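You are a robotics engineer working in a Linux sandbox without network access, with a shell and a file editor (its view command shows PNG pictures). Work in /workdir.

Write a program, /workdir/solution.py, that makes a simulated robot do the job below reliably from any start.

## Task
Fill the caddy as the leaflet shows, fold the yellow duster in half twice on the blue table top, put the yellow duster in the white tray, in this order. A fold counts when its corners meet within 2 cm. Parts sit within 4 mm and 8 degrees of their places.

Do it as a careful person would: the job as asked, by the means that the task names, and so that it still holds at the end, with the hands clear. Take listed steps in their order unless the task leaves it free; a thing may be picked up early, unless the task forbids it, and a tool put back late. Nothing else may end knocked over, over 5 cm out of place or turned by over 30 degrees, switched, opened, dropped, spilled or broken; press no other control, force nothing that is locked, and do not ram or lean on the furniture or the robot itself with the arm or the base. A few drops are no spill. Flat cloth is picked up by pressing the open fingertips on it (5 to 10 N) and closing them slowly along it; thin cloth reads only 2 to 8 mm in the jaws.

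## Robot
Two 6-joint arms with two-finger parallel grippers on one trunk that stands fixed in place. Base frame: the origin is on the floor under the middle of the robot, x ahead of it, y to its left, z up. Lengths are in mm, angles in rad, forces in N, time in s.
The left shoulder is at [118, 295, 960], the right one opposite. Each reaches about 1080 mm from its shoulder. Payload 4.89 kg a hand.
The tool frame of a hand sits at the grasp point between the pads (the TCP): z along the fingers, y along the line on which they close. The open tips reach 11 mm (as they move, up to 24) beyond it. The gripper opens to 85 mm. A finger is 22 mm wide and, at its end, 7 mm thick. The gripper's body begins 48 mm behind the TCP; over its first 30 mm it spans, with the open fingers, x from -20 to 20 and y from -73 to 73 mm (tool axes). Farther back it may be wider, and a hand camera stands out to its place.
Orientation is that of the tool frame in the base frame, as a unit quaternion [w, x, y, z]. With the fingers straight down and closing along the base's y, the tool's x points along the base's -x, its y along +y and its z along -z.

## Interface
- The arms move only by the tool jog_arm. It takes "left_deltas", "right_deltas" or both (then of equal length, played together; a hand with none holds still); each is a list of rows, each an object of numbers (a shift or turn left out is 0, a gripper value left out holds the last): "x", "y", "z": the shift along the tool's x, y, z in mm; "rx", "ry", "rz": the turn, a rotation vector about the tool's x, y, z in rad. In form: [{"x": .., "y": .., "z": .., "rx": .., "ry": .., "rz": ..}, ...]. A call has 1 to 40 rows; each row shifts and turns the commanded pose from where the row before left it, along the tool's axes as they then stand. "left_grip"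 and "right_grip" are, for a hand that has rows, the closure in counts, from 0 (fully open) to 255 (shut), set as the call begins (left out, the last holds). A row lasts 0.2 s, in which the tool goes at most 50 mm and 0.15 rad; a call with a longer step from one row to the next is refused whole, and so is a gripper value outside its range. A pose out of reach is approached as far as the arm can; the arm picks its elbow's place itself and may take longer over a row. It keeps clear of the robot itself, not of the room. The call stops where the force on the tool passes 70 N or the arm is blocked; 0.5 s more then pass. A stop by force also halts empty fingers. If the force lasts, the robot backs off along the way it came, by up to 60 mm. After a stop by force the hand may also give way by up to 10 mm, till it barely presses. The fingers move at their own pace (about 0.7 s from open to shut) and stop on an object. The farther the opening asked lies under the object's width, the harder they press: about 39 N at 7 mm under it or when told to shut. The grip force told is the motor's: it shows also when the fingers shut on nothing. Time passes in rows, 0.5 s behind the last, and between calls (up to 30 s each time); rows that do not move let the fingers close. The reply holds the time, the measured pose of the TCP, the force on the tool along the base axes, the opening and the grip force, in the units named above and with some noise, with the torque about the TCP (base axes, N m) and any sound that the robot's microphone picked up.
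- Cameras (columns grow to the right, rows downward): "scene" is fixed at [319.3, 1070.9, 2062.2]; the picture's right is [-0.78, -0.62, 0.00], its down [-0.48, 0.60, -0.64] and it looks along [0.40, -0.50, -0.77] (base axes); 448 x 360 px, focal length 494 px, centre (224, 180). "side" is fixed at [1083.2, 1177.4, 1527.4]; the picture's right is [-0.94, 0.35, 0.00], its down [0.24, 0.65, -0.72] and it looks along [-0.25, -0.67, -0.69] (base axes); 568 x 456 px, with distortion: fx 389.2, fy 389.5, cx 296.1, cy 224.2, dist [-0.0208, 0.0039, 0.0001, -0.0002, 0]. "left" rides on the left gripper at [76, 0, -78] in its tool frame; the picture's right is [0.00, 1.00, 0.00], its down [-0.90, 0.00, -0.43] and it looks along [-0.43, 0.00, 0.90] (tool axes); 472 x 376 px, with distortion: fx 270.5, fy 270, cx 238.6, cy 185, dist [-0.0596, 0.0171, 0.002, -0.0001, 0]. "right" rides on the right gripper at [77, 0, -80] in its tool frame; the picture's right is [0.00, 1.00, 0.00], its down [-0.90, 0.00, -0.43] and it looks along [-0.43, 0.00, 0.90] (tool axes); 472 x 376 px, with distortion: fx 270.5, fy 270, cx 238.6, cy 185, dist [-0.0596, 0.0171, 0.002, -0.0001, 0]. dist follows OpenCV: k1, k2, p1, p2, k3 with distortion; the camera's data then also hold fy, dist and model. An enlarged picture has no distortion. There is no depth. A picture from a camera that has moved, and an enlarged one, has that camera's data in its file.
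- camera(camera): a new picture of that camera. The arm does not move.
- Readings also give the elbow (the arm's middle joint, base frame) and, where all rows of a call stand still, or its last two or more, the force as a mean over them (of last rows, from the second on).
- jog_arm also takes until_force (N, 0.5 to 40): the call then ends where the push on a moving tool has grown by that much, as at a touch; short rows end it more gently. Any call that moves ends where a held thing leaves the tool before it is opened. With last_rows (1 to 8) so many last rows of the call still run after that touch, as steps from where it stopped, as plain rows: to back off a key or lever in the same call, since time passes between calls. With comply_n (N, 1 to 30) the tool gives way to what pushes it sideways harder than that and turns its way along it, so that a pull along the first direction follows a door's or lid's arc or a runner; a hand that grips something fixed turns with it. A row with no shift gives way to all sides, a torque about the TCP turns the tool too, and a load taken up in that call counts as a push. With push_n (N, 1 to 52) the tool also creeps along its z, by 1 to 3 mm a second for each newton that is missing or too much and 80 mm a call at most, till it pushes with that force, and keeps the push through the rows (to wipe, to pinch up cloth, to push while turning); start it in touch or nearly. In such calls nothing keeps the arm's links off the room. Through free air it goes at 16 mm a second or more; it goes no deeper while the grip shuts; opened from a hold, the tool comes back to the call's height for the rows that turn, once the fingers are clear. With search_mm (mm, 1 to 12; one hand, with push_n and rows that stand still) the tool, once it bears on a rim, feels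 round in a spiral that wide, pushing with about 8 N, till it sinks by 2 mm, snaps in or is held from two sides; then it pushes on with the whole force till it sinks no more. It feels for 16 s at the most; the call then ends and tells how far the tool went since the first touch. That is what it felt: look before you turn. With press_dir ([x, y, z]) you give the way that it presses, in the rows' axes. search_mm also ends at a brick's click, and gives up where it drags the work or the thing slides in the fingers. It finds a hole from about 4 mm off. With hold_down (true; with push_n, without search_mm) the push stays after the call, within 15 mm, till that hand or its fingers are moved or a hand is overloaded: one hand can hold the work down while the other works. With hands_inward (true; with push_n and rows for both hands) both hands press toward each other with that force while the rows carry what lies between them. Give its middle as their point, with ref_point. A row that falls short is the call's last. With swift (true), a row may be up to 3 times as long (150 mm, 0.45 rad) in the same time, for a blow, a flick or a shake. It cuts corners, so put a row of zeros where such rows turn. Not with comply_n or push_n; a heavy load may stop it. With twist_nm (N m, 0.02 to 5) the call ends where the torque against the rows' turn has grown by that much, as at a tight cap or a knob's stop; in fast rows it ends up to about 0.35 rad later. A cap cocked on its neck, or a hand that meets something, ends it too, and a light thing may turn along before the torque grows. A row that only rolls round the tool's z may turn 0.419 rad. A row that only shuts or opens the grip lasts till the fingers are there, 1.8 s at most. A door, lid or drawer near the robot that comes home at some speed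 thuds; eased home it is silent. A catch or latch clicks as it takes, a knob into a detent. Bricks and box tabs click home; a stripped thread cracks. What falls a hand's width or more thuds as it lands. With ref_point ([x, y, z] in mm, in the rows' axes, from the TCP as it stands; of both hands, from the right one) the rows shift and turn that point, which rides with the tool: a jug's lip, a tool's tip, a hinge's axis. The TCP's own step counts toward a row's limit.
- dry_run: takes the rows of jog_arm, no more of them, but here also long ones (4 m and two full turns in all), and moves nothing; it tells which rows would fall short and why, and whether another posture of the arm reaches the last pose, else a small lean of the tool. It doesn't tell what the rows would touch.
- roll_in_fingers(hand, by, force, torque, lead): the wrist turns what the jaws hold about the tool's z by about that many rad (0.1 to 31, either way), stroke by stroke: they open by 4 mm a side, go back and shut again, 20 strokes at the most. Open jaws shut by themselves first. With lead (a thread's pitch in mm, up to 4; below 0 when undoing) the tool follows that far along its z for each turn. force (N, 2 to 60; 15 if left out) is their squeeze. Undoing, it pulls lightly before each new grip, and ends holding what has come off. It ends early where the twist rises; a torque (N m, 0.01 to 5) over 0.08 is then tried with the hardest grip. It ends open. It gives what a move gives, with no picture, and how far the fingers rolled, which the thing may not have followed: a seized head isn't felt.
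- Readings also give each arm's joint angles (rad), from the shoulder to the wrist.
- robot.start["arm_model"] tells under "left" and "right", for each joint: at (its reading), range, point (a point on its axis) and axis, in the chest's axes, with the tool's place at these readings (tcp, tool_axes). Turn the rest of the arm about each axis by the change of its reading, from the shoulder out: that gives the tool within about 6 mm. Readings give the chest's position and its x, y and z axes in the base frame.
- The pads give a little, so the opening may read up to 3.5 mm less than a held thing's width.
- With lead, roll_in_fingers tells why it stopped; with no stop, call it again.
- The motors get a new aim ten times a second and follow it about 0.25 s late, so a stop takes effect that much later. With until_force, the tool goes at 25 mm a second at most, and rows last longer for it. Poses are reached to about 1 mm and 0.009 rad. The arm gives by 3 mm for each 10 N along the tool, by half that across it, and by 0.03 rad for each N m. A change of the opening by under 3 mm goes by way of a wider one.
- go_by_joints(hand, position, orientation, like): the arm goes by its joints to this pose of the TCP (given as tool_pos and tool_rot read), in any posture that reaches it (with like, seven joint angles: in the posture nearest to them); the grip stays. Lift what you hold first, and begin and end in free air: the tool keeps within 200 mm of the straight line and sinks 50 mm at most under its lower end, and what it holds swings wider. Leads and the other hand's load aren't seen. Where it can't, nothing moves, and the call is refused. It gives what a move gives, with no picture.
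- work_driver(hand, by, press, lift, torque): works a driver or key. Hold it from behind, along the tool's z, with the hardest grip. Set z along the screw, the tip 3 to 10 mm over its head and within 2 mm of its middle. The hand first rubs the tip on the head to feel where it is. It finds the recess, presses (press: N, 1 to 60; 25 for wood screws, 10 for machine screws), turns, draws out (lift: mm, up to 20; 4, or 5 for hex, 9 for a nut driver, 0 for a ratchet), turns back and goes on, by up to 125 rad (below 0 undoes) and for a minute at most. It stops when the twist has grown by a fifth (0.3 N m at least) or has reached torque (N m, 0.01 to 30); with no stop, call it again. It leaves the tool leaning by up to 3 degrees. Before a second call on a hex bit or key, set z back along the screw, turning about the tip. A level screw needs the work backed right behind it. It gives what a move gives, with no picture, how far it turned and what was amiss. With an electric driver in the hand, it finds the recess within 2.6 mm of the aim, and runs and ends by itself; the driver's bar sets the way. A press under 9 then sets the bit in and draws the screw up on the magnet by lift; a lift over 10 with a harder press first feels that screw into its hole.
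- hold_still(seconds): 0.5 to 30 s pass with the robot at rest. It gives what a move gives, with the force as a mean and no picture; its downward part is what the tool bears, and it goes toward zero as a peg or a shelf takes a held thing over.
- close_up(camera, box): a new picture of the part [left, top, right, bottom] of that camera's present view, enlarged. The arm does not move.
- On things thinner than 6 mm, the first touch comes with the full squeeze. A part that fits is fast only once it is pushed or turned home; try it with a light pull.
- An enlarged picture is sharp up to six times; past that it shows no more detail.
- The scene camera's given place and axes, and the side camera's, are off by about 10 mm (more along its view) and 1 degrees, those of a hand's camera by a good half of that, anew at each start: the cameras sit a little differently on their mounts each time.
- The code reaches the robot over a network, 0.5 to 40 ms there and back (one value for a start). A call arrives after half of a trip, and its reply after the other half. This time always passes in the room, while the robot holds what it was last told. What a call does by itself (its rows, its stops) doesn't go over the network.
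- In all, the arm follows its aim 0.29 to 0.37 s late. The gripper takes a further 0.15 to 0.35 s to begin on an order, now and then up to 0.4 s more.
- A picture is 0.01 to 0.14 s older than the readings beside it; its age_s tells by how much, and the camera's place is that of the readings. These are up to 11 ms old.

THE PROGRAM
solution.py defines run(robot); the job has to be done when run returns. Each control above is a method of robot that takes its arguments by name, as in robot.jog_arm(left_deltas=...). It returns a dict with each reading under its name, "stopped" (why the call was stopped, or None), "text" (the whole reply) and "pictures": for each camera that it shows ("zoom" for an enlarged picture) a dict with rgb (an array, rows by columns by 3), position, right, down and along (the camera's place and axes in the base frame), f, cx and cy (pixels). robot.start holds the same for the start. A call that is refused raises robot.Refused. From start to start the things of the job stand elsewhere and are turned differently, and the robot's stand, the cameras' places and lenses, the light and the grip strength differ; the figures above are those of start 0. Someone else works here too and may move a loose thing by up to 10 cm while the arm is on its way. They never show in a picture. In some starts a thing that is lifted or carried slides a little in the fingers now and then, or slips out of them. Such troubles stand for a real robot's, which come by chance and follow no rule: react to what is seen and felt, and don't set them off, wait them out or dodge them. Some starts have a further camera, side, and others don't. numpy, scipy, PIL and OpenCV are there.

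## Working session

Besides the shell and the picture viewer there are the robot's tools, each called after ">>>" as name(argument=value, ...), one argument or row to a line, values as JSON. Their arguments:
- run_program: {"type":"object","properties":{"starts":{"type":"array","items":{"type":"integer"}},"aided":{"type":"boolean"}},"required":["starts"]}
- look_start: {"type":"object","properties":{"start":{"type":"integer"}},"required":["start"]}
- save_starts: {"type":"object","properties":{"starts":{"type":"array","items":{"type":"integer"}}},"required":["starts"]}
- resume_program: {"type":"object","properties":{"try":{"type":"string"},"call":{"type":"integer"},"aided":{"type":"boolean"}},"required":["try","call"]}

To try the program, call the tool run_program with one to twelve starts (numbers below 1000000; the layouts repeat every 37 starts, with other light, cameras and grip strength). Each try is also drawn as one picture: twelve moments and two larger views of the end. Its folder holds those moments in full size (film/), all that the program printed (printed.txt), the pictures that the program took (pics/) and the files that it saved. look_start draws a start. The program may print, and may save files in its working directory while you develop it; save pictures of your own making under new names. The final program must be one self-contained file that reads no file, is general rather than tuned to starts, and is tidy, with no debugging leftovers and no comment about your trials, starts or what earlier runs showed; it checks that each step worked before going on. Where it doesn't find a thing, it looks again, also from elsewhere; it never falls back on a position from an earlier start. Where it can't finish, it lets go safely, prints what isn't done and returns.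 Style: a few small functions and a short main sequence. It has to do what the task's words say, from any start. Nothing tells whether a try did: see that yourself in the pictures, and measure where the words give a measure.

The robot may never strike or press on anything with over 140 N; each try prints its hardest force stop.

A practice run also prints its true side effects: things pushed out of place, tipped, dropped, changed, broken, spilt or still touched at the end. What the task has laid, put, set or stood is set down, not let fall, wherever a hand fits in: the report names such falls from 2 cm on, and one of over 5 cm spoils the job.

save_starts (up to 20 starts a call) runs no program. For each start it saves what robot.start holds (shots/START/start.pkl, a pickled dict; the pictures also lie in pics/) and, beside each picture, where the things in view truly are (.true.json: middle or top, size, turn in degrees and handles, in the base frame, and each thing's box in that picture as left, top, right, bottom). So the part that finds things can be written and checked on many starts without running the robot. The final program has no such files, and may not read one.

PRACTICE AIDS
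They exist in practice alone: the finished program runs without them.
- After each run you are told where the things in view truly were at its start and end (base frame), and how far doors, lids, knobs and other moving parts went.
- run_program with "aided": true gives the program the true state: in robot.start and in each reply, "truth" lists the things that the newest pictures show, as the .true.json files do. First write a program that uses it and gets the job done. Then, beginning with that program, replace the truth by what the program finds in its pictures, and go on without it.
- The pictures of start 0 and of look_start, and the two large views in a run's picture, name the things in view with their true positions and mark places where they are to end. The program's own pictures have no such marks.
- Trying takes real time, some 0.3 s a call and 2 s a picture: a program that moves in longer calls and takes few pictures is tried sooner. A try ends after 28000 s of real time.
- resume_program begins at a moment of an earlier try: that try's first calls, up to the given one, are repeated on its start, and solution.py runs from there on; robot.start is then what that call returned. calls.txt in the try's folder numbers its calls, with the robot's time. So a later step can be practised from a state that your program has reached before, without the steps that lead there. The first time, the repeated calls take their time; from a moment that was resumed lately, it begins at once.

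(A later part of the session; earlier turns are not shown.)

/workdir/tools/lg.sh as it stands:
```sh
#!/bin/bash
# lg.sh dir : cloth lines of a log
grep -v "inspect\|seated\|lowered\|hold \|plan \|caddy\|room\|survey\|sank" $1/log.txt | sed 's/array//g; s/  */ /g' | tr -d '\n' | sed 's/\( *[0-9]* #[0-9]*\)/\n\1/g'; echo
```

>>> run_program(
  starts=[15,7,10,34,20,22,17,6,28,4,9,12],
  aided=true,
)

```text
start 15: the program ran to its end; ended at 428 s after 212 calls; force stops 0; side effects: none; picture: runs/037_start15/film.png
truly, at the start (base frame, mm): cleaner bottle middle [593.0, 442.0, 779.0], turned -50.0 degrees; oil bottle middle [611.0, 381.0, 779.0], turned -110.0 degrees; graphite tube middle [730.0, 525.0, 794.0], turned -90.0 degrees; wheel gauge middle [678.0, 523.0, 766.0], turned 179.0 degrees; grease pot middle [706.0, 424.0, 766.0], turned 86.0 degrees; abrasive block middle [617.0, 504.0, 765.0], turned -155.0 degrees; wheel brush middle [604.0, 748.0, 758.0], turned -70.0 degrees; yellow duster middle [723.0, 195.0, 758.0], its own corners [[765.0, 220.0, 741.0], [810.0, 153.0, 763.0], [641.0, 191.0, 741.0], [654.0, 284.0, 741.0]], 23% lying open; blue table top top [880.0, 250.0, 740.0], turned -90.0 degrees; white tray inside top [815.0, -98.0, 744.0], turned -80.0 degrees; white tray middle [815.0, -98.0, 751.0], turned -80.0 degrees; small parts board middle [765.0, 520.0, 744.0], turned -90.0 degrees
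truly, at the end (base frame, mm): cleaner bottle middle [652.0, 690.0, 779.0], turned -50.0 degrees; oil bottle middle [598.0, 689.0, 779.0], turned -110.0 degrees; graphite tube middle [730.0, 525.0, 794.0], turned -90.0 degrees; wheel gauge middle [678.0, 523.0, 766.0], turned 180.0 degrees; grease pot middle [707.0, 691.0, 757.0], turned 86.0 degrees; abrasive block middle [617.0, 504.0, 765.0], turned -155.0 degrees; wheel brush middle [604.0, 748.0, 758.0], turned -70.0 degrees; yellow duster middle [734.0, 300.0, 748.0], its own corners [[782.0, 392.0, 753.0], [642.0, 360.0, 741.0], [672.0, 156.0, 741.0], [791.0, 309.0, 743.0]], 62% lying open; blue table top top [880.0, 250.0, 740.0], turned -90.0 degrees; white tray inside top [815.0, -98.0, 744.0], turned -80.0 degrees; track care caddy middle [848.0, 520.0, 760.0], turned -90.0 degrees; small parts board middle [765.0, 520.0, 744.0], turned -90.0 degrees

start 7: the program ran to its end; ended at 420 s after 194 calls; force stops 0; side effects: none; picture: runs/037_start7/film.png
truly, at the start (base frame, mm): cleaner bottle middle [730.0, 492.0, 788.0], turned -90.0 degrees; oil bottle middle [720.0, 360.0, 788.0], turned -25.0 degrees; graphite tube middle [730.0, 425.0, 794.0], turned -90.0 degrees; wheel gauge middle [587.0, 400.0, 751.0], turned 139.0 degrees; grease pot middle [815.0, 203.0, 757.0], turned 7.0 degrees; abrasive block middle [730.0, 200.0, 756.0], turned -85.0 degrees; wheel brush middle [661.0, 404.0, 767.0], turned -16.0 degrees; yellow duster middle [723.0, 95.0, 758.0], its own corners [[765.0, 120.0, 741.0], [810.0, 53.0, 763.0], [641.0, 91.0, 741.0], [654.0, 184.0, 741.0]], 23% lying open; blue table top top [880.0, 150.0, 740.0], turned -90.0 degrees; white tray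 inside top [770.0, -251.0, 744.0], turned -94.0 degrees; small parts board middle [765.0, 420.0, 744.0], turned -90.0 degrees; white tray middle [770.0, -251.0, 751.0], turned -94.0 degrees; track care caddy middle [848.0, 420.0, 760.0], turned -90.0 degrees
truly, at the end (base frame, mm): cleaner bottle middle [730.0, 492.0, 788.0], turned -90.0 degrees; oil bottle middle [720.0, 360.0, 788.0], turned -25.0 degrees; graphite tube middle [730.0, 425.0, 794.0], turned -90.0 degrees; wheel gauge middle [587.0, 400.0, 751.0], turned 139.0 degrees; grease pot middle [615.0, 594.0, 757.0], turned 7.0 degrees; abrasive block middle [668.0, 593.0, 756.0], turned -85.0 degrees; wheel brush middle [661.0, 404.0, 767.0], turned -16.0 degrees; yellow duster middle [780.0, 107.0, 743.0], its own corners [[894.0, 258.0, 743.0], [626.0, 256.0, 750.0], [637.0, -67.0, 741.0], [925.0, -21.0, 748.0]], 80% lying open; blue table top top [880.0, 150.0, 740.0], turned -90.0 degrees; white tray inside top [770.0, -251.0, 744.0], turned -94.0 degrees

start 10: the program ran to its end; ended at 475 s after 212 calls; force stops 0; side effects: duster is still touched; picture: runs/037_start10/film.png
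truly, at the start (base frame, mm): cleaner bottle middle [730.0, 592.0, 788.0], turned -90.0 degrees; oil bottle middle [680.0, 435.0, 788.0], turned -23.0 degrees; graphite tube middle [730.0, 525.0, 794.0], turned -90.0 degrees; wheel gauge middle [650.0, 600.0, 766.0], turned -90.0 degrees; grease pot middle [743.0, 311.0, 757.0], turned -134.0 degrees; abrasive block middle [614.0, 362.0, 756.0], turned 76.0 degrees; wheel brush middle [617.0, 460.0, 767.0], turned 89.0 degrees; yellow duster middle [723.0, 195.0, 758.0], its own corners [[765.0, 220.0, 741.0], [810.0, 153.0, 763.0], [641.0, 191.0, 741.0], [654.0, 284.0, 741.0]], 23% lying open; blue table top top [880.0, 250.0, 740.0], turned -90.0 degrees; white tray inside top [829.0, -156.0, 744.0], turned -83.0 degrees
truly, at the end (base frame, mm): cleaner bottle middle [730.0, 592.0, 788.0], turned -90.0 degrees; oil bottle middle [616.0, 693.0, 779.0], turned -23.0 degrees; graphite tube middle [730.0, 525.0, 794.0], turned -90.0 degrees; wheel gauge middle [650.0, 600.0, 766.0], turned -90.0 degrees; grease pot middle [670.0, 695.0, 757.0], turned -134.0 degrees; abrasive block middle [729.0, 693.0, 756.0], turned 76.0 degrees; wheel brush middle [617.0, 460.0, 767.0], turned 89.0 degrees; yellow duster middle [768.0, 205.0, 745.0], its own corners [[611.0, 360.0, 741.0], [645.0, 31.0, 741.0], [908.0, 44.0, 757.0], [902.0, 372.0, 741.0]], 84% lying open; blue table top top [880.0, 250.0, 740.0], turned -90.0 degrees; white tray inside top [829.0, -156.0, 744.0], turned -83.0 degrees; small parts board middle [765.0, 520.0, 744.0], turned -90.0 degrees; track care caddy middle [848.0, 520.0, 760.0], turned -90.0 degrees; white tray middle [829.0, -156.0, 751.0], turned -83.0 degrees; green t-shirt middle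 [1049.0, 220.0, 775.0], its own corners (two of the hem, then the upper outer ends) [[968.0, 225.0, 742.0], [1044.0, 243.0, 741.0], [1065.0, 122.0, 741.0], [988.0, 293.0, 743.0]], the middle of its top edge [1141.0, 168.0, 742.0], 17% lying open; caddy leaflet middle [1055.0, 604.0, 873.0], turned -93.0 degrees

start 34: the program ran to its end; ended at 409 s after 189 calls; force stops 0; side effects: duster is still touched; picture: runs/037_start34/film.png
truly, at the start (base frame, mm): cleaner bottle middle [730.0, 492.0, 788.0], turned -90.0 degrees; oil bottle middle [802.0, 193.0, 779.0], turned -23.0 degrees; graphite tube middle [730.0, 425.0, 794.0], turned -90.0 degrees; wheel gauge middle [738.0, 249.0, 757.0], turned -38.0 degrees; grease pot middle [746.0, 364.0, 766.0], turned 69.0 degrees; abrasive block middle [645.0, 411.0, 765.0], turned -15.0 degrees; wheel brush middle [676.0, 233.0, 758.0], turned 60.0 degrees; yellow duster middle [723.0, 95.0, 758.0], its own corners [[765.0, 120.0, 741.0], [810.0, 53.0, 763.0], [641.0, 91.0, 741.0], [654.0, 184.0, 741.0]], 23% lying open; blue table top top [880.0, 150.0, 740.0], turned -90.0 degrees; white tray inside top [803.0, -287.0, 744.0], turned -82.0 degrees; small parts board middle [765.0, 420.0, 744.0], turned -90.0 degrees; track care caddy middle [848.0, 420.0, 760.0], turned -90.0 degrees
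truly, at the end (base frame, mm): cleaner bottle middle [730.0, 492.0, 788.0], turned -90.0 degrees; oil bottle middle [613.0, 594.0, 779.0], turned -23.0 degrees; graphite tube middle [730.0, 425.0, 794.0], turned -90.0 degrees; wheel gauge middle [723.0, 592.0, 757.0], turned -38.0 degrees; grease pot middle [746.0, 364.0, 766.0], turned 69.0 degrees; abrasive block middle [645.0, 411.0, 765.0], turned -15.0 degrees; wheel brush middle [671.0, 592.0, 758.0], turned 60.0 degrees; yellow duster middle [758.0, 116.0, 744.0], its own corners [[618.0, 281.0, 741.0], [621.0, -49.0, 741.0], [892.0, -53.0, 753.0], [892.0, 277.0, 741.0]], 82% lying open; blue table top top [880.0, 150.0, 740.0], turned -90.0 degrees; white tray inside top [803.0, -287.0, 744.0], turned -82.0 degrees; small parts board middle [765.0, 420.0, 744.0], turned -90.0 degrees; track care caddy middle [848.0, 420.0, 760.0], turned -90.0 degrees; white tray middle [803.0, -287.0, 751.0], turned -82.0 degrees; green t-shirt middle [1048.0, 120.0, 775.0], its own corners (two of the hem, then the upper outer ends) [[968.0, 125.0, 742.0], [1044.0, 143.0, 741.0], [1065.0, 22.0, 741.0], [989.0, 195.0, 742.0]], the middle of its top edge [1141.0, 68.0, 742.0], 18% lying open; caddy leaflet middle [1062.0, 514.0, 873.0], turned -92.0 degrees; folded green t-shirt middle [993.0, -229.0, 470.0], turned -89.0 degrees

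start 20: the program ran to its end; ended at 380 s after 188 calls; force stops 0; side effects: duster is still touched; picture: runs/037_start20/film.png
truly, at the start (base frame, mm): cleaner bottle middle [780.0, 592.0, 788.0], turned -90.0 degrees; oil bottle middle [666.0, 479.0, 788.0], turned 108.0 degrees; graphite tube middle [780.0, 525.0, 794.0], turned -90.0 degrees; wheel gauge middle [772.0, 483.0, 766.0], turned -57.0 degrees; grease pot middle [669.0, 350.0, 757.0], turned 162.0 degrees; abrasive block middle [748.0, 412.0, 765.0], turned -179.0 degrees; wheel brush middle [815.0, 450.0, 767.0], turned 92.0 degrees; yellow duster middle [773.0, 195.0, 758.0], its own corners [[815.0, 220.0, 741.0], [860.0, 153.0, 763.0], [691.0, 191.0, 741.0], [704.0, 284.0, 741.0]], 23% lying open; blue table top top [930.0, 250.0, 740.0], turned -90.0 degrees; white tray inside top [854.0, -81.0, 744.0], turned -119.0 degrees; white tray middle [854.0, -81.0, 751.0], turned -119.0 degrees; track rubber middle [390.0, 870.0, 760.0], turned 15.0 degrees; small parts board middle [815.0, 520.0, 744.0], turned -90.0 degrees
truly, at the end (base frame, mm): cleaner bottle middle [780.0, 592.0, 788.0], turned -90.0 degrees; oil bottle middle [712.0, 456.0, 762.0], turned 62.0 degrees; graphite tube middle [780.0, 525.0, 794.0], turned -90.0 degrees; wheel gauge middle [772.0, 483.0, 766.0], turned -57.0 degrees; grease pot middle [716.0, 691.0, 757.0], turned 162.0 degrees; abrasive block middle [650.0, 685.0, 756.0], turned -171.0 degrees; wheel brush middle [815.0, 450.0, 767.0], turned 92.0 degrees; yellow duster middle [826.0, 235.0, 744.0], its own corners [[976.0, 392.0, 744.0], [691.0, 406.0, 741.0], [675.0, 70.0, 741.0], [968.0, 69.0, 743.0]], 86% lying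 open; blue table top top [930.0, 250.0, 740.0], turned -90.0 degrees; white tray inside top [854.0, -81.0, 744.0], turned -119.0 degrees; small parts board middle [815.0, 520.0, 744.0], turned -90.0 degrees; track care caddy middle [898.0, 520.0, 760.0], turned -90.0 degrees; white tray middle [854.0, -81.0, 751.0], turned -119.0 degrees; green t-shirt middle [1099.0, 220.0, 775.0], its own corners (two of the hem, then the upper outer ends) [[1018.0, 225.0, 742.0], [1094.0, 243.0, 741.0], [1115.0, 122.0, 741.0], [1038.0, 293.0, 743.0]], the middle of its top edge [1191.0, 167.0, 742.0], 18% lying open; caddy leaflet middle [1113.0, 620.0, 873.0], turned -90.0 degrees

start 22: the program ran to its end; ended at 410 s after 224 calls; force stops 0; side effects: none; picture: runs/037_start22/film.png
truly, at the start (base frame, mm): cleaner bottle middle [830.0, 542.0, 788.0], turned -90.0 degrees; oil bottle middle [724.0, 366.0, 788.0], turned -9.0 degrees; graphite tube middle [830.0, 475.0, 794.0], turned -90.0 degrees; wheel gauge middle [871.0, 392.0, 766.0], turned -2.0 degrees; grease pot middle [730.0, 429.0, 766.0], turned -8.0 degrees; abrasive block middle [959.0, 297.0, 756.0], turned -47.0 degrees; wheel brush middle [787.0, 475.0, 767.0], turned -90.0 degrees; yellow duster middle [823.0, 145.0, 758.0], its own corners [[865.0, 170.0, 741.0], [910.0, 103.0, 763.0], [741.0, 141.0, 741.0], [754.0, 234.0, 741.0]], 23% lying open; blue table top top [980.0, 200.0, 740.0], turned -90.0 degrees; white tray inside top [906.0, -172.0, 744.0], turned -87.0 degrees; small parts board middle [865.0, 470.0, 744.0], turned -90.0 degrees
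truly, at the end (base frame, mm): cleaner bottle middle [830.0, 542.0, 788.0], turned -90.0 degrees; oil bottle middle [666.0, 611.0, 752.0], turned 59.0 degrees; graphite tube middle [830.0, 475.0, 794.0], turned -90.0 degrees; wheel gauge middle [764.0, 634.0, 757.0], turned -2.0 degrees; grease pot middle [730.0, 429.0, 766.0], turned -8.0 degrees; abrasive block middle [825.0, 637.0, 756.0], turned -47.0 degrees; wheel brush middle [787.0, 475.0, 767.0], turned -90.0 degrees; yellow duster middle [865.0, 155.0, 741.0], its own corners [[1015.0, 330.0, 754.0], [693.0, 315.0, 741.0], [706.0, -21.0, 741.0], [1032.0, 8.0, 759.0]], 98% lying open; blue table top top [980.0, 200.0, 740.0], turned -90.0 degrees; white tray inside top [906.0, -172.0, 744.0], turned -87.0 degrees; white tray middle [906.0, -172.0, 751.0], turned -87.0 degrees

start 17: the program ran to its end; ended at 528 s after 256 calls; force stops 0; side effects: none; picture: runs/037_start17/film.png
truly, at the start (base frame, mm): cleaner bottle middle [726.0, -237.0, 788.0], turned -160.0 degrees; oil bottle middle [655.0, -151.0, 752.0], turned 45.0 degrees; graphite tube middle [817.0, -215.0, 794.0], turned -135.0 degrees; wheel gauge middle [822.0, -261.0, 766.0], turned 83.0 degrees; grease pot middle [761.0, -304.0, 766.0], turned 12.0 degrees; abrasive block middle [614.0, -270.0, 756.0], turned 98.0 degrees; wheel brush middle [725.0, -129.0, 764.0], turned 136.0 degrees; yellow duster middle [579.0, -444.0, 758.0], its own corners [[626.0, -456.0, 741.0], [610.0, -535.0, 763.0], [518.0, -388.0, 741.0], [592.0, -332.0, 741.0]], 23% lying open; blue table top top [729.0, -516.0, 740.0], turned -135.0 degrees; white tray inside top [361.0, -677.0, 744.0], turned -129.0 degrees; white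 tray middle [361.0, -677.0, 751.0], turned -129.0 degrees
truly, at the end (base frame, mm): cleaner bottle middle [670.0, -807.0, 779.0], turned -160.0 degrees; oil bottle middle [660.0, -156.0, 753.0], turned 57.0 degrees; graphite tube middle [817.0, -215.0, 794.0], turned -135.0 degrees; wheel gauge middle [822.0, -261.0, 766.0], turned 83.0 degrees; grease pot middle [629.0, -849.0, 757.0], turned 12.0 degrees; abrasive block middle [587.0, -891.0, 756.0], turned 98.0 degrees; wheel brush middle [725.0, -129.0, 764.0], turned 136.0 degrees; yellow duster middle [623.0, -457.0, 741.0], its own corners [[621.0, -686.0, 759.0], [388.0, -457.0, 749.0], [622.0, -220.0, 741.0], [829.0, -453.0, 754.0]], 100% lying open; blue table top top [729.0, -516.0, 740.0], turned -135.0 degrees; white tray inside top [361.0, -677.0, 744.0], turned -129.0 degrees; green t-shirt middle [827.0, -656.0, 775.0], its own corners (two of the hem, then the upper outer ends) [[773.0, -596.0, 742.0], [840.0, -637.0, 741.0], [769.0, -738.0, 741.0], [836.0, -562.0, 743.0]], the middle of its top edge [855.0, -759.0, 742.0], 18% lying open

start 6: the program ran to its end; ended at 307 s after 170 calls; force stops 0; side effects: duster on the floor; picture: runs/037_start6/film.png
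truly, at the start (base frame, mm): cleaner bottle middle [900.0, -203.0, 788.0], turned -135.0 degrees; oil bottle middle [791.0, -444.0, 779.0], turned 134.0 degrees; graphite tube middle [852.0, -251.0, 794.0], turned -135.0 degrees; wheel gauge middle [679.0, -229.0, 751.0], turned -119.0 degrees; grease pot middle [821.0, -313.0, 766.0], turned 53.0 degrees; abrasive block middle [791.0, -185.0, 765.0], turned -135.0 degrees; wheel brush middle [755.0, -232.0, 767.0], turned 135.0 degrees; yellow duster middle [614.0, -480.0, 758.0], its own corners [[661.0, -491.0, 741.0], [646.0, -570.0, 763.0], [553.0, -424.0, 741.0], [628.0, -368.0, 741.0]], 23% lying open; blue table top top [764.0, -551.0, 740.0], turned -135.0 degrees; white tray inside top [416.0, -746.0, 744.0], turned -168.0 degrees; white tray middle [416.0, -746.0, 751.0], turned -168.0 degrees; model shunter middle [633.0, 654.0, 794.0], turned -45.0 degrees; open wagon middle [763.0, 524.0, 785.0], turned -45.0 degrees
truly, at the end (base frame, mm): cleaner bottle middle [900.0, -203.0, 788.0], turned -135.0 degrees; oil bottle middle [710.0, -842.0, 779.0], turned 134.0 degrees; graphite tube middle [852.0, -251.0, 794.0], turned -135.0 degrees; wheel gauge middle [620.0, -927.0, 751.0], turned -119.0 degrees; grease pot middle [664.0, -882.0, 757.0], turned 53.0 degrees; abrasive block middle [791.0, -185.0, 765.0], turned -135.0 degrees; wheel brush middle [755.0, -232.0, 767.0], turned 135.0 degrees; yellow duster middle [573.0, -253.0, 15.0], its own corners [[568.0, -245.0, 7.0], [597.0, -222.0, 1.0], [571.0, -263.0, 4.0], [420.0, -194.0, 11.0]], 30% lying open; blue table top top [764.0, -551.0, 740.0], turned -135.0 degrees; white tray inside top [416.0, -746.0, 744.0], turned -168.0 degrees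; track care caddy middle [932.0, -338.0, 760.0], turned -135.0 degrees; small parts board middle [873.0, -279.0, 744.0], turned -135.0 degrees; model shunter middle [633.0, 654.0, 794.0], turned -45.0 degrees; caddy leaflet middle [1097.0, -441.0, 873.0], turned -138.0 degrees

start 28: the program ran to its end; ended at 437 s after 220 calls; force stops 0; side effects: duster is still touched; picture: runs/037_start28/film.png
truly, at the start (base frame, mm): cleaner bottle middle [899.0, -133.0, 788.0], turned -135.0 degrees; oil bottle middle [721.0, -155.0, 788.0], turned -78.0 degrees; graphite tube middle [852.0, -180.0, 794.0], turned -135.0 degrees; wheel gauge middle [659.0, -189.0, 757.0], turned 5.0 degrees; grease pot middle [822.0, -239.0, 766.0], turned 89.0 degrees; abrasive block middle [791.0, -114.0, 765.0], turned -135.0 degrees; wheel brush middle [763.0, -298.0, 748.0], turned 154.0 degrees; yellow duster middle [614.0, -409.0, 758.0], its own corners [[661.0, -421.0, 741.0], [646.0, -499.0, 763.0], [553.0, -353.0, 741.0], [628.0, -297.0, 741.0]], 23% lying open; blue table top top [764.0, -481.0, 740.0], turned -135.0 degrees; white tray inside top [435.0, -663.0, 744.0], turned -148.0 degrees; white tray middle [435.0, -663.0, 751.0], turned -148.0 degrees
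truly, at the end (base frame, mm): cleaner bottle middle [899.0, -133.0, 788.0], turned -135.0 degrees; oil bottle middle [706.0, -771.0, 779.0], turned -78.0 degrees; graphite tube middle [852.0, -180.0, 794.0], turned -135.0 degrees; wheel gauge middle [665.0, -814.0, 757.0], turned 5.0 degrees; grease pot middle [822.0, -239.0, 766.0], turned 89.0 degrees; abrasive block middle [791.0, -114.0, 765.0], turned -135.0 degrees; wheel brush middle [620.0, -857.0, 748.0], turned 154.0 degrees; yellow duster middle [653.0, -406.0, 744.0], its own corners [[664.0, -628.0, 749.0], [437.0, -383.0, 741.0], [636.0, -188.0, 741.0], [863.0, -427.0, 754.0]], 86% lying open; blue table top top [764.0, -481.0, 740.0], turned -135.0 degrees; white tray inside top [435.0, -663.0, 744.0], turned -148.0 degrees; green t-shirt middle [862.0, -621.0, 775.0], its own corners (two of the hem, then the upper outer ends) [[808.0, -561.0, 742.0], [875.0, -602.0, 741.0], [804.0, -702.0, 741.0], [871.0, -527.0, 743.0]], the middle of its top edge [890.0, -723.0, 742.0], 18% lying open; track care caddy middle [932.0, -267.0, 760.0], turned -135.0 degrees; small parts board middle [873.0, -208.0, 744.0], turned -135.0 degrees; white tray middle [435.0, -663.0, 751.0], turned -148.0 degrees; caddy leaflet middle [1128.0, -363.0, 873.0], turned -137.0 degrees

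start 4: the program ran to its end; ended at 346 s after 165 calls; force stops 0; side effects: duster is still touched; picture: runs/037_start4/film.png
truly, at the start (base frame, mm): cleaner bottle middle [829.0, -203.0, 788.0], turned -135.0 degrees; oil bottle middle [666.0, -340.0, 779.0], turned -28.0 degrees; graphite tube middle [781.0, -251.0, 794.0], turned -135.0 degrees; wheel gauge middle [689.0, -267.0, 766.0], turned 101.0 degrees; grease pot middle [731.0, -324.0, 766.0], turned 30.0 degrees; abrasive block middle [690.0, -208.0, 765.0], turned -123.0 degrees; wheel brush middle [586.0, -367.0, 758.0], turned 179.0 degrees; yellow duster middle [544.0, -480.0, 758.0], its own corners [[591.0, -491.0, 741.0], [575.0, -570.0, 763.0], [487.0, -424.0, 741.0], [556.0, -366.0, 741.0]], 23% lying open; blue table top top [693.0, -551.0, 740.0], turned -135.0 degrees; white tray inside top [307.0, -776.0, 744.0], turned -153.0 degrees; white tray middle [307.0, -776.0, 751.0], turned -153.0 degrees; green t-shirt middle [791.0, -692.0, 775.0], its own corners (two of the hem, then the upper outer ends) [[738.0, -632.0, 742.0], [804.0, -672.0, 741.0], [734.0, -773.0, 741.0], [800.0, -597.0, 743.0]], the middle of its top edge [820.0, -794.0, 742.0], 18% lying open; track rubber middle [749.0, 269.0, 760.0], turned -30.0 degrees
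truly, at the end (base frame, mm): cleaner bottle middle [829.0, -203.0, 788.0], turned -135.0 degrees; oil bottle middle [636.0, -843.0, 779.0], turned -28.0 degrees; graphite tube middle [781.0, -251.0, 794.0], turned -135.0 degrees; wheel gauge middle [689.0, -272.0, 766.0], turned 101.0 degrees; grease pot middle [552.0, -928.0, 757.0], turned 30.0 degrees; abrasive block middle [714.0, -229.0, 759.0], turned -139.0 degrees; wheel brush middle [509.0, -969.0, 758.0], turned 179.0 degrees; yellow duster middle [576.0, -479.0, 745.0], its own corners [[555.0, -260.0, 741.0], [790.0, -498.0, 751.0], [593.0, -685.0, 753.0], [365.0, -453.0, 741.0]], 82% lying open; blue table top top [693.0, -551.0, 740.0], turned -135.0 degrees; white tray inside top [307.0, -776.0, 744.0], turned -153.0 degrees; green t-shirt middle [791.0, -692.0, 775.0], its own corners (two of the hem, then the upper outer ends) [[738.0, -632.0, 742.0], [804.0, -672.0, 741.0], [734.0, -773.0, 741.0], [800.0, -597.0, 743.0]], the middle of its top edge [820.0, -794.0, 742.0], 18% lying open; track care caddy middle [861.0, -338.0, 760.0], turned -135.0 degrees; small parts board middle [803.0, -279.0, 744.0], turned -135.0 degrees; caddy leaflet middle [1056.0, -410.0, 873.0], turned -137.0 degrees; white tray middle [307.0, -776.0, 751.0], turned -153.0 degrees

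start 9: the program ran to its end; ended at 493 s after 245 calls; force stops 0; side effects: none; picture: runs/037_start9/film.png
truly, at the start (base frame, mm): cleaner bottle middle [829.0, -203.0, 788.0], turned -135.0 degrees; oil bottle middle [634.0, -322.0, 752.0], turned 128.0 degrees; graphite tube middle [781.0, -251.0, 794.0], turned -135.0 degrees; wheel gauge middle [782.0, -58.0, 757.0], turned -10.0 degrees; grease pot middle [541.0, -328.0, 757.0], turned -76.0 degrees; abrasive block middle [657.0, -374.0, 756.0], turned 62.0 degrees; wheel brush middle [717.0, -240.0, 767.0], turned 105.0 degrees; yellow duster middle [543.0, -480.0, 758.0], its own corners [[591.0, -491.0, 741.0], [575.0, -570.0, 763.0], [483.0, -424.0, 741.0], [557.0, -368.0, 741.0]], 23% lying open; blue table top top [693.0, -551.0, 740.0], turned -135.0 degrees; white tray inside top [364.0, -770.0, 744.0], turned -143.0 degrees; white tray middle [364.0, -770.0, 751.0], turned -143.0 degrees; green t-shirt middle [791.0, -692.0, 775.0], its own corners (two of the hem, then the upper outer ends) [[738.0, -632.0, 742.0], [804.0, -672.0, 741.0], [734.0, -773.0, 741.0], [800.0, -597.0, 743.0]], the middle of its top edge [820.0, -794.0, 742.0], 18% lying open
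truly, at the end (base frame, mm): cleaner bottle middle [829.0, -203.0, 788.0], turned -135.0 degrees; oil bottle middle [706.0, -419.0, 752.0], turned 137.0 degrees; graphite tube middle [781.0, -251.0, 794.0], turned -135.0 degrees; wheel gauge middle [782.0, -58.0, 757.0], turned -10.0 degrees; grease pot middle [636.0, -842.0, 757.0], turned -76.0 degrees; abrasive block middle [724.0, -441.0, 750.0], turned 45.0 degrees; wheel brush middle [717.0, -240.0, 767.0], turned 105.0 degrees; yellow duster middle [560.0, -476.0, 743.0], its own corners [[569.0, -710.0, 753.0], [336.0, -476.0, 750.0], [569.0, -246.0, 747.0], [689.0, -410.0, 755.0]], 86% lying open; blue table top top [693.0, -551.0, 740.0], turned -135.0 degrees; white tray inside top [364.0, -770.0, 744.0], turned -143.0 degrees

start 12: the program ran to its end; ended at 505 s after 260 calls; force stops 0; side effects: none; picture: runs/037_start12/film.png
truly, at the start (base frame, mm): cleaner bottle middle [829.0, -203.0, 788.0], turned -135.0 degrees; oil bottle middle [613.0, -336.0, 779.0], turned -123.0 degrees; graphite tube middle [781.0, -251.0, 794.0], turned -135.0 degrees; wheel gauge middle [709.0, -254.0, 766.0], turned 164.0 degrees; grease pot middle [671.0, -184.0, 763.0], turned -140.0 degrees; abrasive block middle [685.0, -370.0, 750.0], turned 168.0 degrees; wheel brush middle [541.0, -330.0, 758.0], turned 31.0 degrees; yellow duster middle [543.0, -480.0, 758.0], its own corners [[591.0, -491.0, 741.0], [575.0, -570.0, 763.0], [483.0, -424.0, 741.0], [557.0, -368.0, 741.0]], 23% lying open; blue table top top [693.0, -551.0, 740.0], turned -135.0 degrees; white tray inside top [419.0, -744.0, 744.0], turned -127.0 degrees; white tray middle [419.0, -744.0, 751.0],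 turned -127.0 degrees; green t-shirt middle [791.0, -692.0, 775.0], its own corners (two of the hem, then the upper outer ends) [[738.0, -632.0, 742.0], [804.0, -672.0, 741.0], [734.0, -773.0, 741.0], [800.0, -597.0, 743.0]], the middle of its top edge [820.0, -794.0, 742.0], 18% lying open
truly, at the end (base frame, mm): cleaner bottle middle [829.0, -203.0, 788.0], turned -135.0 degrees; oil bottle middle [635.0, -843.0, 779.0], turned -124.0 degrees; graphite tube middle [781.0, -251.0, 794.0], turned -135.0 degrees; wheel gauge middle [709.0, -254.0, 766.0], turned 164.0 degrees; grease pot middle [671.0, -184.0, 763.0], turned -140.0 degrees; abrasive block middle [553.0, -927.0, 750.0], turned 168.0 degrees; wheel brush middle [593.0, -882.0, 758.0], turned 31.0 degrees; yellow duster middle [566.0, -479.0, 741.0], its own corners [[331.0, -487.0, 741.0], [573.0, -710.0, 744.0], [801.0, -467.0, 741.0], [550.0, -247.0, 741.0]], 99% lying open; blue table top top [693.0, -551.0, 740.0], turned -135.0 degrees; white tray inside top [414.0, -747.0, 744.0], turned -128.0 degrees; white tray middle [414.0, -747.0, 751.0], turned -128.0 degrees
```

```bash
cd /workdir; ls; cat tools/rd.sh; bash tools/rd.sh 037 10 34 20 28 4 | cut -c1-220
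```

```text
__pycache__
dev.py
exp.py
keep
lab.py
lab0.py
lab2.py
mk.sh
old
pics
runs
shots
solution.py
src
start0
tools
view
#!/bin/bash
# rd.sh batch starts... : short cloth logs
b=$1; shift
for s in "$@"; do echo "== $s"; bash tools/lg.sh runs/${b}_start$s | grep -v "moved\|end, cpu\|^$\| span\| lev" | sed 's/lay_as_//; s/^ *[0-9]* #/#/; s/lean.*//; s/ way / /' | awk '/ w [0-9]/{sub(/^#[0-9]* /,""); printf " %s",$0; next} {printf "\n%s",$0} END{print ""}' | sed '/^$/d' | cut -c1-135; done
== 10
#52 variant 5 7 (52, 56) 0 tray_trailer
#59 SEE 0.24 [167. 216.] rag 54 [-111,-34,1 -66,-101,23 -235,-63,1 -222,30,1]
#60 triangle lr [-220,15 -72,-98] [24,103 -262,-183]  w 2.7/19 2.1/19
#82 SEE 0.49 [316. 320.] rag 218 TRI [-277,106,2 -261,-203,18 -258,110,6 39,94,1]
#83 sheet lr [-272,76 -254,-193] [60,90 60,-170]  w 2.4/17 2.7/19
#106 SEE 0.83 [326. 337.] rag 45 [85,91,20 67,-140,1 -249,-194,4 -223,122,19] [310 232 321 317]
#107 sheet lr [17,-112 -254,-177] [60,101 60,-181]  w 3.4/7 1.6/19
#130 SEE 0.71 [294. 310.] rag 18 [-184,155,1 -17,103,9 20,-186,1 -254,-81,19] [247 175 291 294]
#131 sheet lr [-174,136 -251,-77] [60,101 60,-181]  w 9.5/20 2.5/19
#153 SEE 0.84 [279. 337.] rag 12 [-7,28,2 -285,43,9 -284,-182,1 50,-167,2] [203 278 225 334]
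#154 sheet lr [19,79 -267,87] [60,101 60,-181]  w 2.7/19 2.2/19
#177 SEE 0.90 [316. 339.] rag 12 [16,76,1 71,-194,4 -247,-175,1 -200,155,13] [230 276 319 334]
#178 sheet lr [-196,134 -230,-155] [60,101 60,-181]  w 2.5/19 2.5/19
#200 SEE 1.01 [333. 336.] rag 8 F0 [-287,105,1 -260,-225,1 62,-200,16 45,120,1] [332 331 323 321]
#201 fold lr [-121,92 -98,-190] [-125,106 -125,-186] 
#212 Traceback (most recent call last): File "solution.py", line 1818, in run try: _run(_R) ~~~~^^^^ File "solution.py", line 1970, in 
== 34
#52 variant 4 0 (70, 70) 0 tray_corner
#59 SEE 0.24 [167. 215.] rag 50 [-109,-33,1 -64,-100,23 -233,-62,1 -220,31,1]
#60 triangle lr [-215,19 -67,-92] [24,103 -262,-183]  w 2.9/9 2.8/24
#82 SEE 0.49 [241. 427.] rag 149 TRI [-279,115,1 -250,-201,10 -256,121,4 41,99,1]
#83 sheet lr [-278,83 -249,-186] [60,90 60,-170]  w 1.7/25 3.1/24
#106 SEE 0.62 [290. 326.] rag 50 [33,109,3 83,-183,11 -162,18,1 -234,89,18] [268 296 317 103]
#107 sheet lr [24,93 -230,88] [60,101 60,-181]  w 1.6/24 2.6/25
#130 SEE 0.93 [315. 335.] rag 14 [52,100,19 -248,117,2 -258,-190,1 78,-177,2] [279 301 307 336]
#131 sheet lr [32,99 -237,114] [60,101 60,-181]  w 3.8/24 10.4/24
#154 SEE 0.88 [307. 333.] rag 11 [62,123,1 29,-181,3 -253,-171,1 -208,157,13] [272 306 282 331]
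#155 sheet lr [-205,137 -241,-150] [60,101 60,-181]  w 2.1/24 2.5/24
#177 SEE 1.01 [333. 335.] rag 8 F0 [-284,129,2 -280,-204,1 40,-202,15 50,118,1] [334 333 320 320]
#178 fold lr [-119,103 -116,-180] [-125,106 -125,-186] 
#189 Traceback (most recent call last): File "solution.py", line 1818, in run try: _run(_R) ~~~~^^^^ File "solution.py", line 1970, in 
== 20
#45 variant 1 0 (52, 56) 0 tray_corner
#52 SEE 0.24 [168. 216.] rag 52 [-109,-24,1 -64,-91,23 -233,-53,1 -220,40,1]
#53 triangle lr [-214,27 -66,-84] [24,123 -262,-163]  w 2.4/39 1.9/38
#75 SEE 0.49 [314. 320.] rag 216 TRI [-277,135,1 -255,-167,26 -254,141,3 46,127,3]
#76 sheet lr [-275,103 -251,-162] [-20,110 -20,-150]  w 1.9/39 1.7/38
#94 slide l [-130,-20] [-50,-20] 
#109 SEE 0.82 [277. 338.] rag 28 [64,117,17 42,-127,1 -286,-60,1 -251,150,18] [317 246 335 214]
#110 sheet lr [-19,-136 -269,-107] [-20,121 -20,-161]  w 2.4/38 1.9/38
#128 slide l [-130,-20] [-50,-20] 
#143 SEE 0.78 [284. 335.] rag 24 [-201,165,2 47,164,1 -40,-159,1 -231,-136,10] [303 248 335 193]
#144 sheet lr [-191,147 -218,-121] [-20,121 -20,-161]  w 2.0/39 2.5/38
#161 slide l [-130,-20] [-50,-20] 
#176 SEE 1.00 [333. 338.] rag 6 F0 [70,145,7 -256,161,1 -272,-171,1 63,-174,4] [319 326 332 335]
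#177 fold lr [-97,125 -106,-153] [-125,123 -125,-163] 
#188 Traceback (most recent call last): File "solution.py", line 1818, in run try: _run(_R) ~~~~^^^^ File "solution.py", line 1970, in 
== 28
#52 variant 2 7 (52, 56) 1 tray_trailer
#59 SEE 0.24 [168. 217.] rag 53 [-110,-35,1 -65,-101,23 -234,-63,1 -220,30,1]
#60 triangle rl [-73,-98 -221,15] [24,-183 -262,103]  w 1.4/38 2.1/39
#82 SEE 0.50 [232. 434.] rag 157 TRI [-257,-197,1 43,-188,13 -265,-170,4 -255,127,1]
#83 sheet rl [-244,-195 -251,107] [-65,-192 -65,112]  w 1.2/38 3.3/38
#100 slide r [-175,-40] [-50,-40] 
#115 SEE 0.85 [311. 330.] rag 26 [9,-175,20 -281,-149,2 -271,149,2 31,116,22] [291 292 298 305]
#116 sheet rl [-261,-128 -256,120] [-65,-181 -65,101]  w 6.4/32 2.7/38
#133 slide r [-175,-40] [-50,-40] 
#148 SEE 1.01 [334. 336.] rag 16 [-278,-213,4 34,-196,24 40,130,15 -282,113,1] [325 313 325 323]
#149 sheet rl [-265,-187 -268,96] [-65,-181 -65,101]  w 2.2/38 2.5/38
#166 slide r [-175,-40] [-50,-40] 
#181 SEE 1.02 [335. 336.] rag 10 F0 [32,-207,14 -294,-191,1 -285,140,1 31,117,21] [324 327 331 318]
#182 pat r [23,-191] [21,-190] 
#187 pat r [30,113] [29,112] 
#192 pat r [-273,122] [-271,121] 
#197 pat r [-281,-179] [-279,-177] 
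#208 SEE 1.02 [336. 337.] rag 6 F0 [37,-208,8 -296,-191,1 -286,141,1 43,123,14] [330 334 332 330]
#209 fold rl [18,-39 -268,-29] [-125,-187 -125,107] 
#220 Traceback (most recent call last): File "solution.py", line 1818, in run try: _run(_R) ~~~~^^^^ File "solution.py", line 1970, in 
== 4
#42 stop: stopped in row 3 (right hand): the held thing left the tool; the commanded pose is now the measured one
#58 variant 3 7 (70, 70) 0 tray_turned
#65 SEE 0.24 [167. 216.] rag 57 [-110,-33,1 -66,-100,23 -231,-59,1 -223,31,1]
#66 triangle rl [-74,-97 -222,15] [24,-179 -262,107]  w 1.7/24 2.2/23
#88 SEE 0.49 [314. 327.] rag 222 TRI [-252,-186,1 55,-176,5 -275,-191,2 -242,118,13]
#89 sheet rl [-260,-191 -254,87] [-80,-188 -80,115]  w 1.9/23 3.6/23
#106 slide r [-190,-36] [-50,-36] 
#121 SEE 0.88 [305. 333.] rag 14 [-278,95,3 -301,-148,1 24,-179,13 49,102,15] [327 244 326 282]
#122 sheet rl [7,-166 -276,-135] [-80,-177 -80,105]  w 2.5/23 2.4/23
#139 slide r [-190,-36] [-50,-36] 
#154 SEE 1.01 [333. 334.] rag 11 F0 [-297,132,1 35,133,11 28,-200,13 -296,-193,1] [325 332 333 325]
#155 fold rl [14,-36 -272,-34] [-125,-183 -125,111] 
#165 Traceback (most recent call last): File "solution.py", line 1818, in run try: _run(_R) ~~~~^^^^ File "solution.py", line 1970, in 
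```

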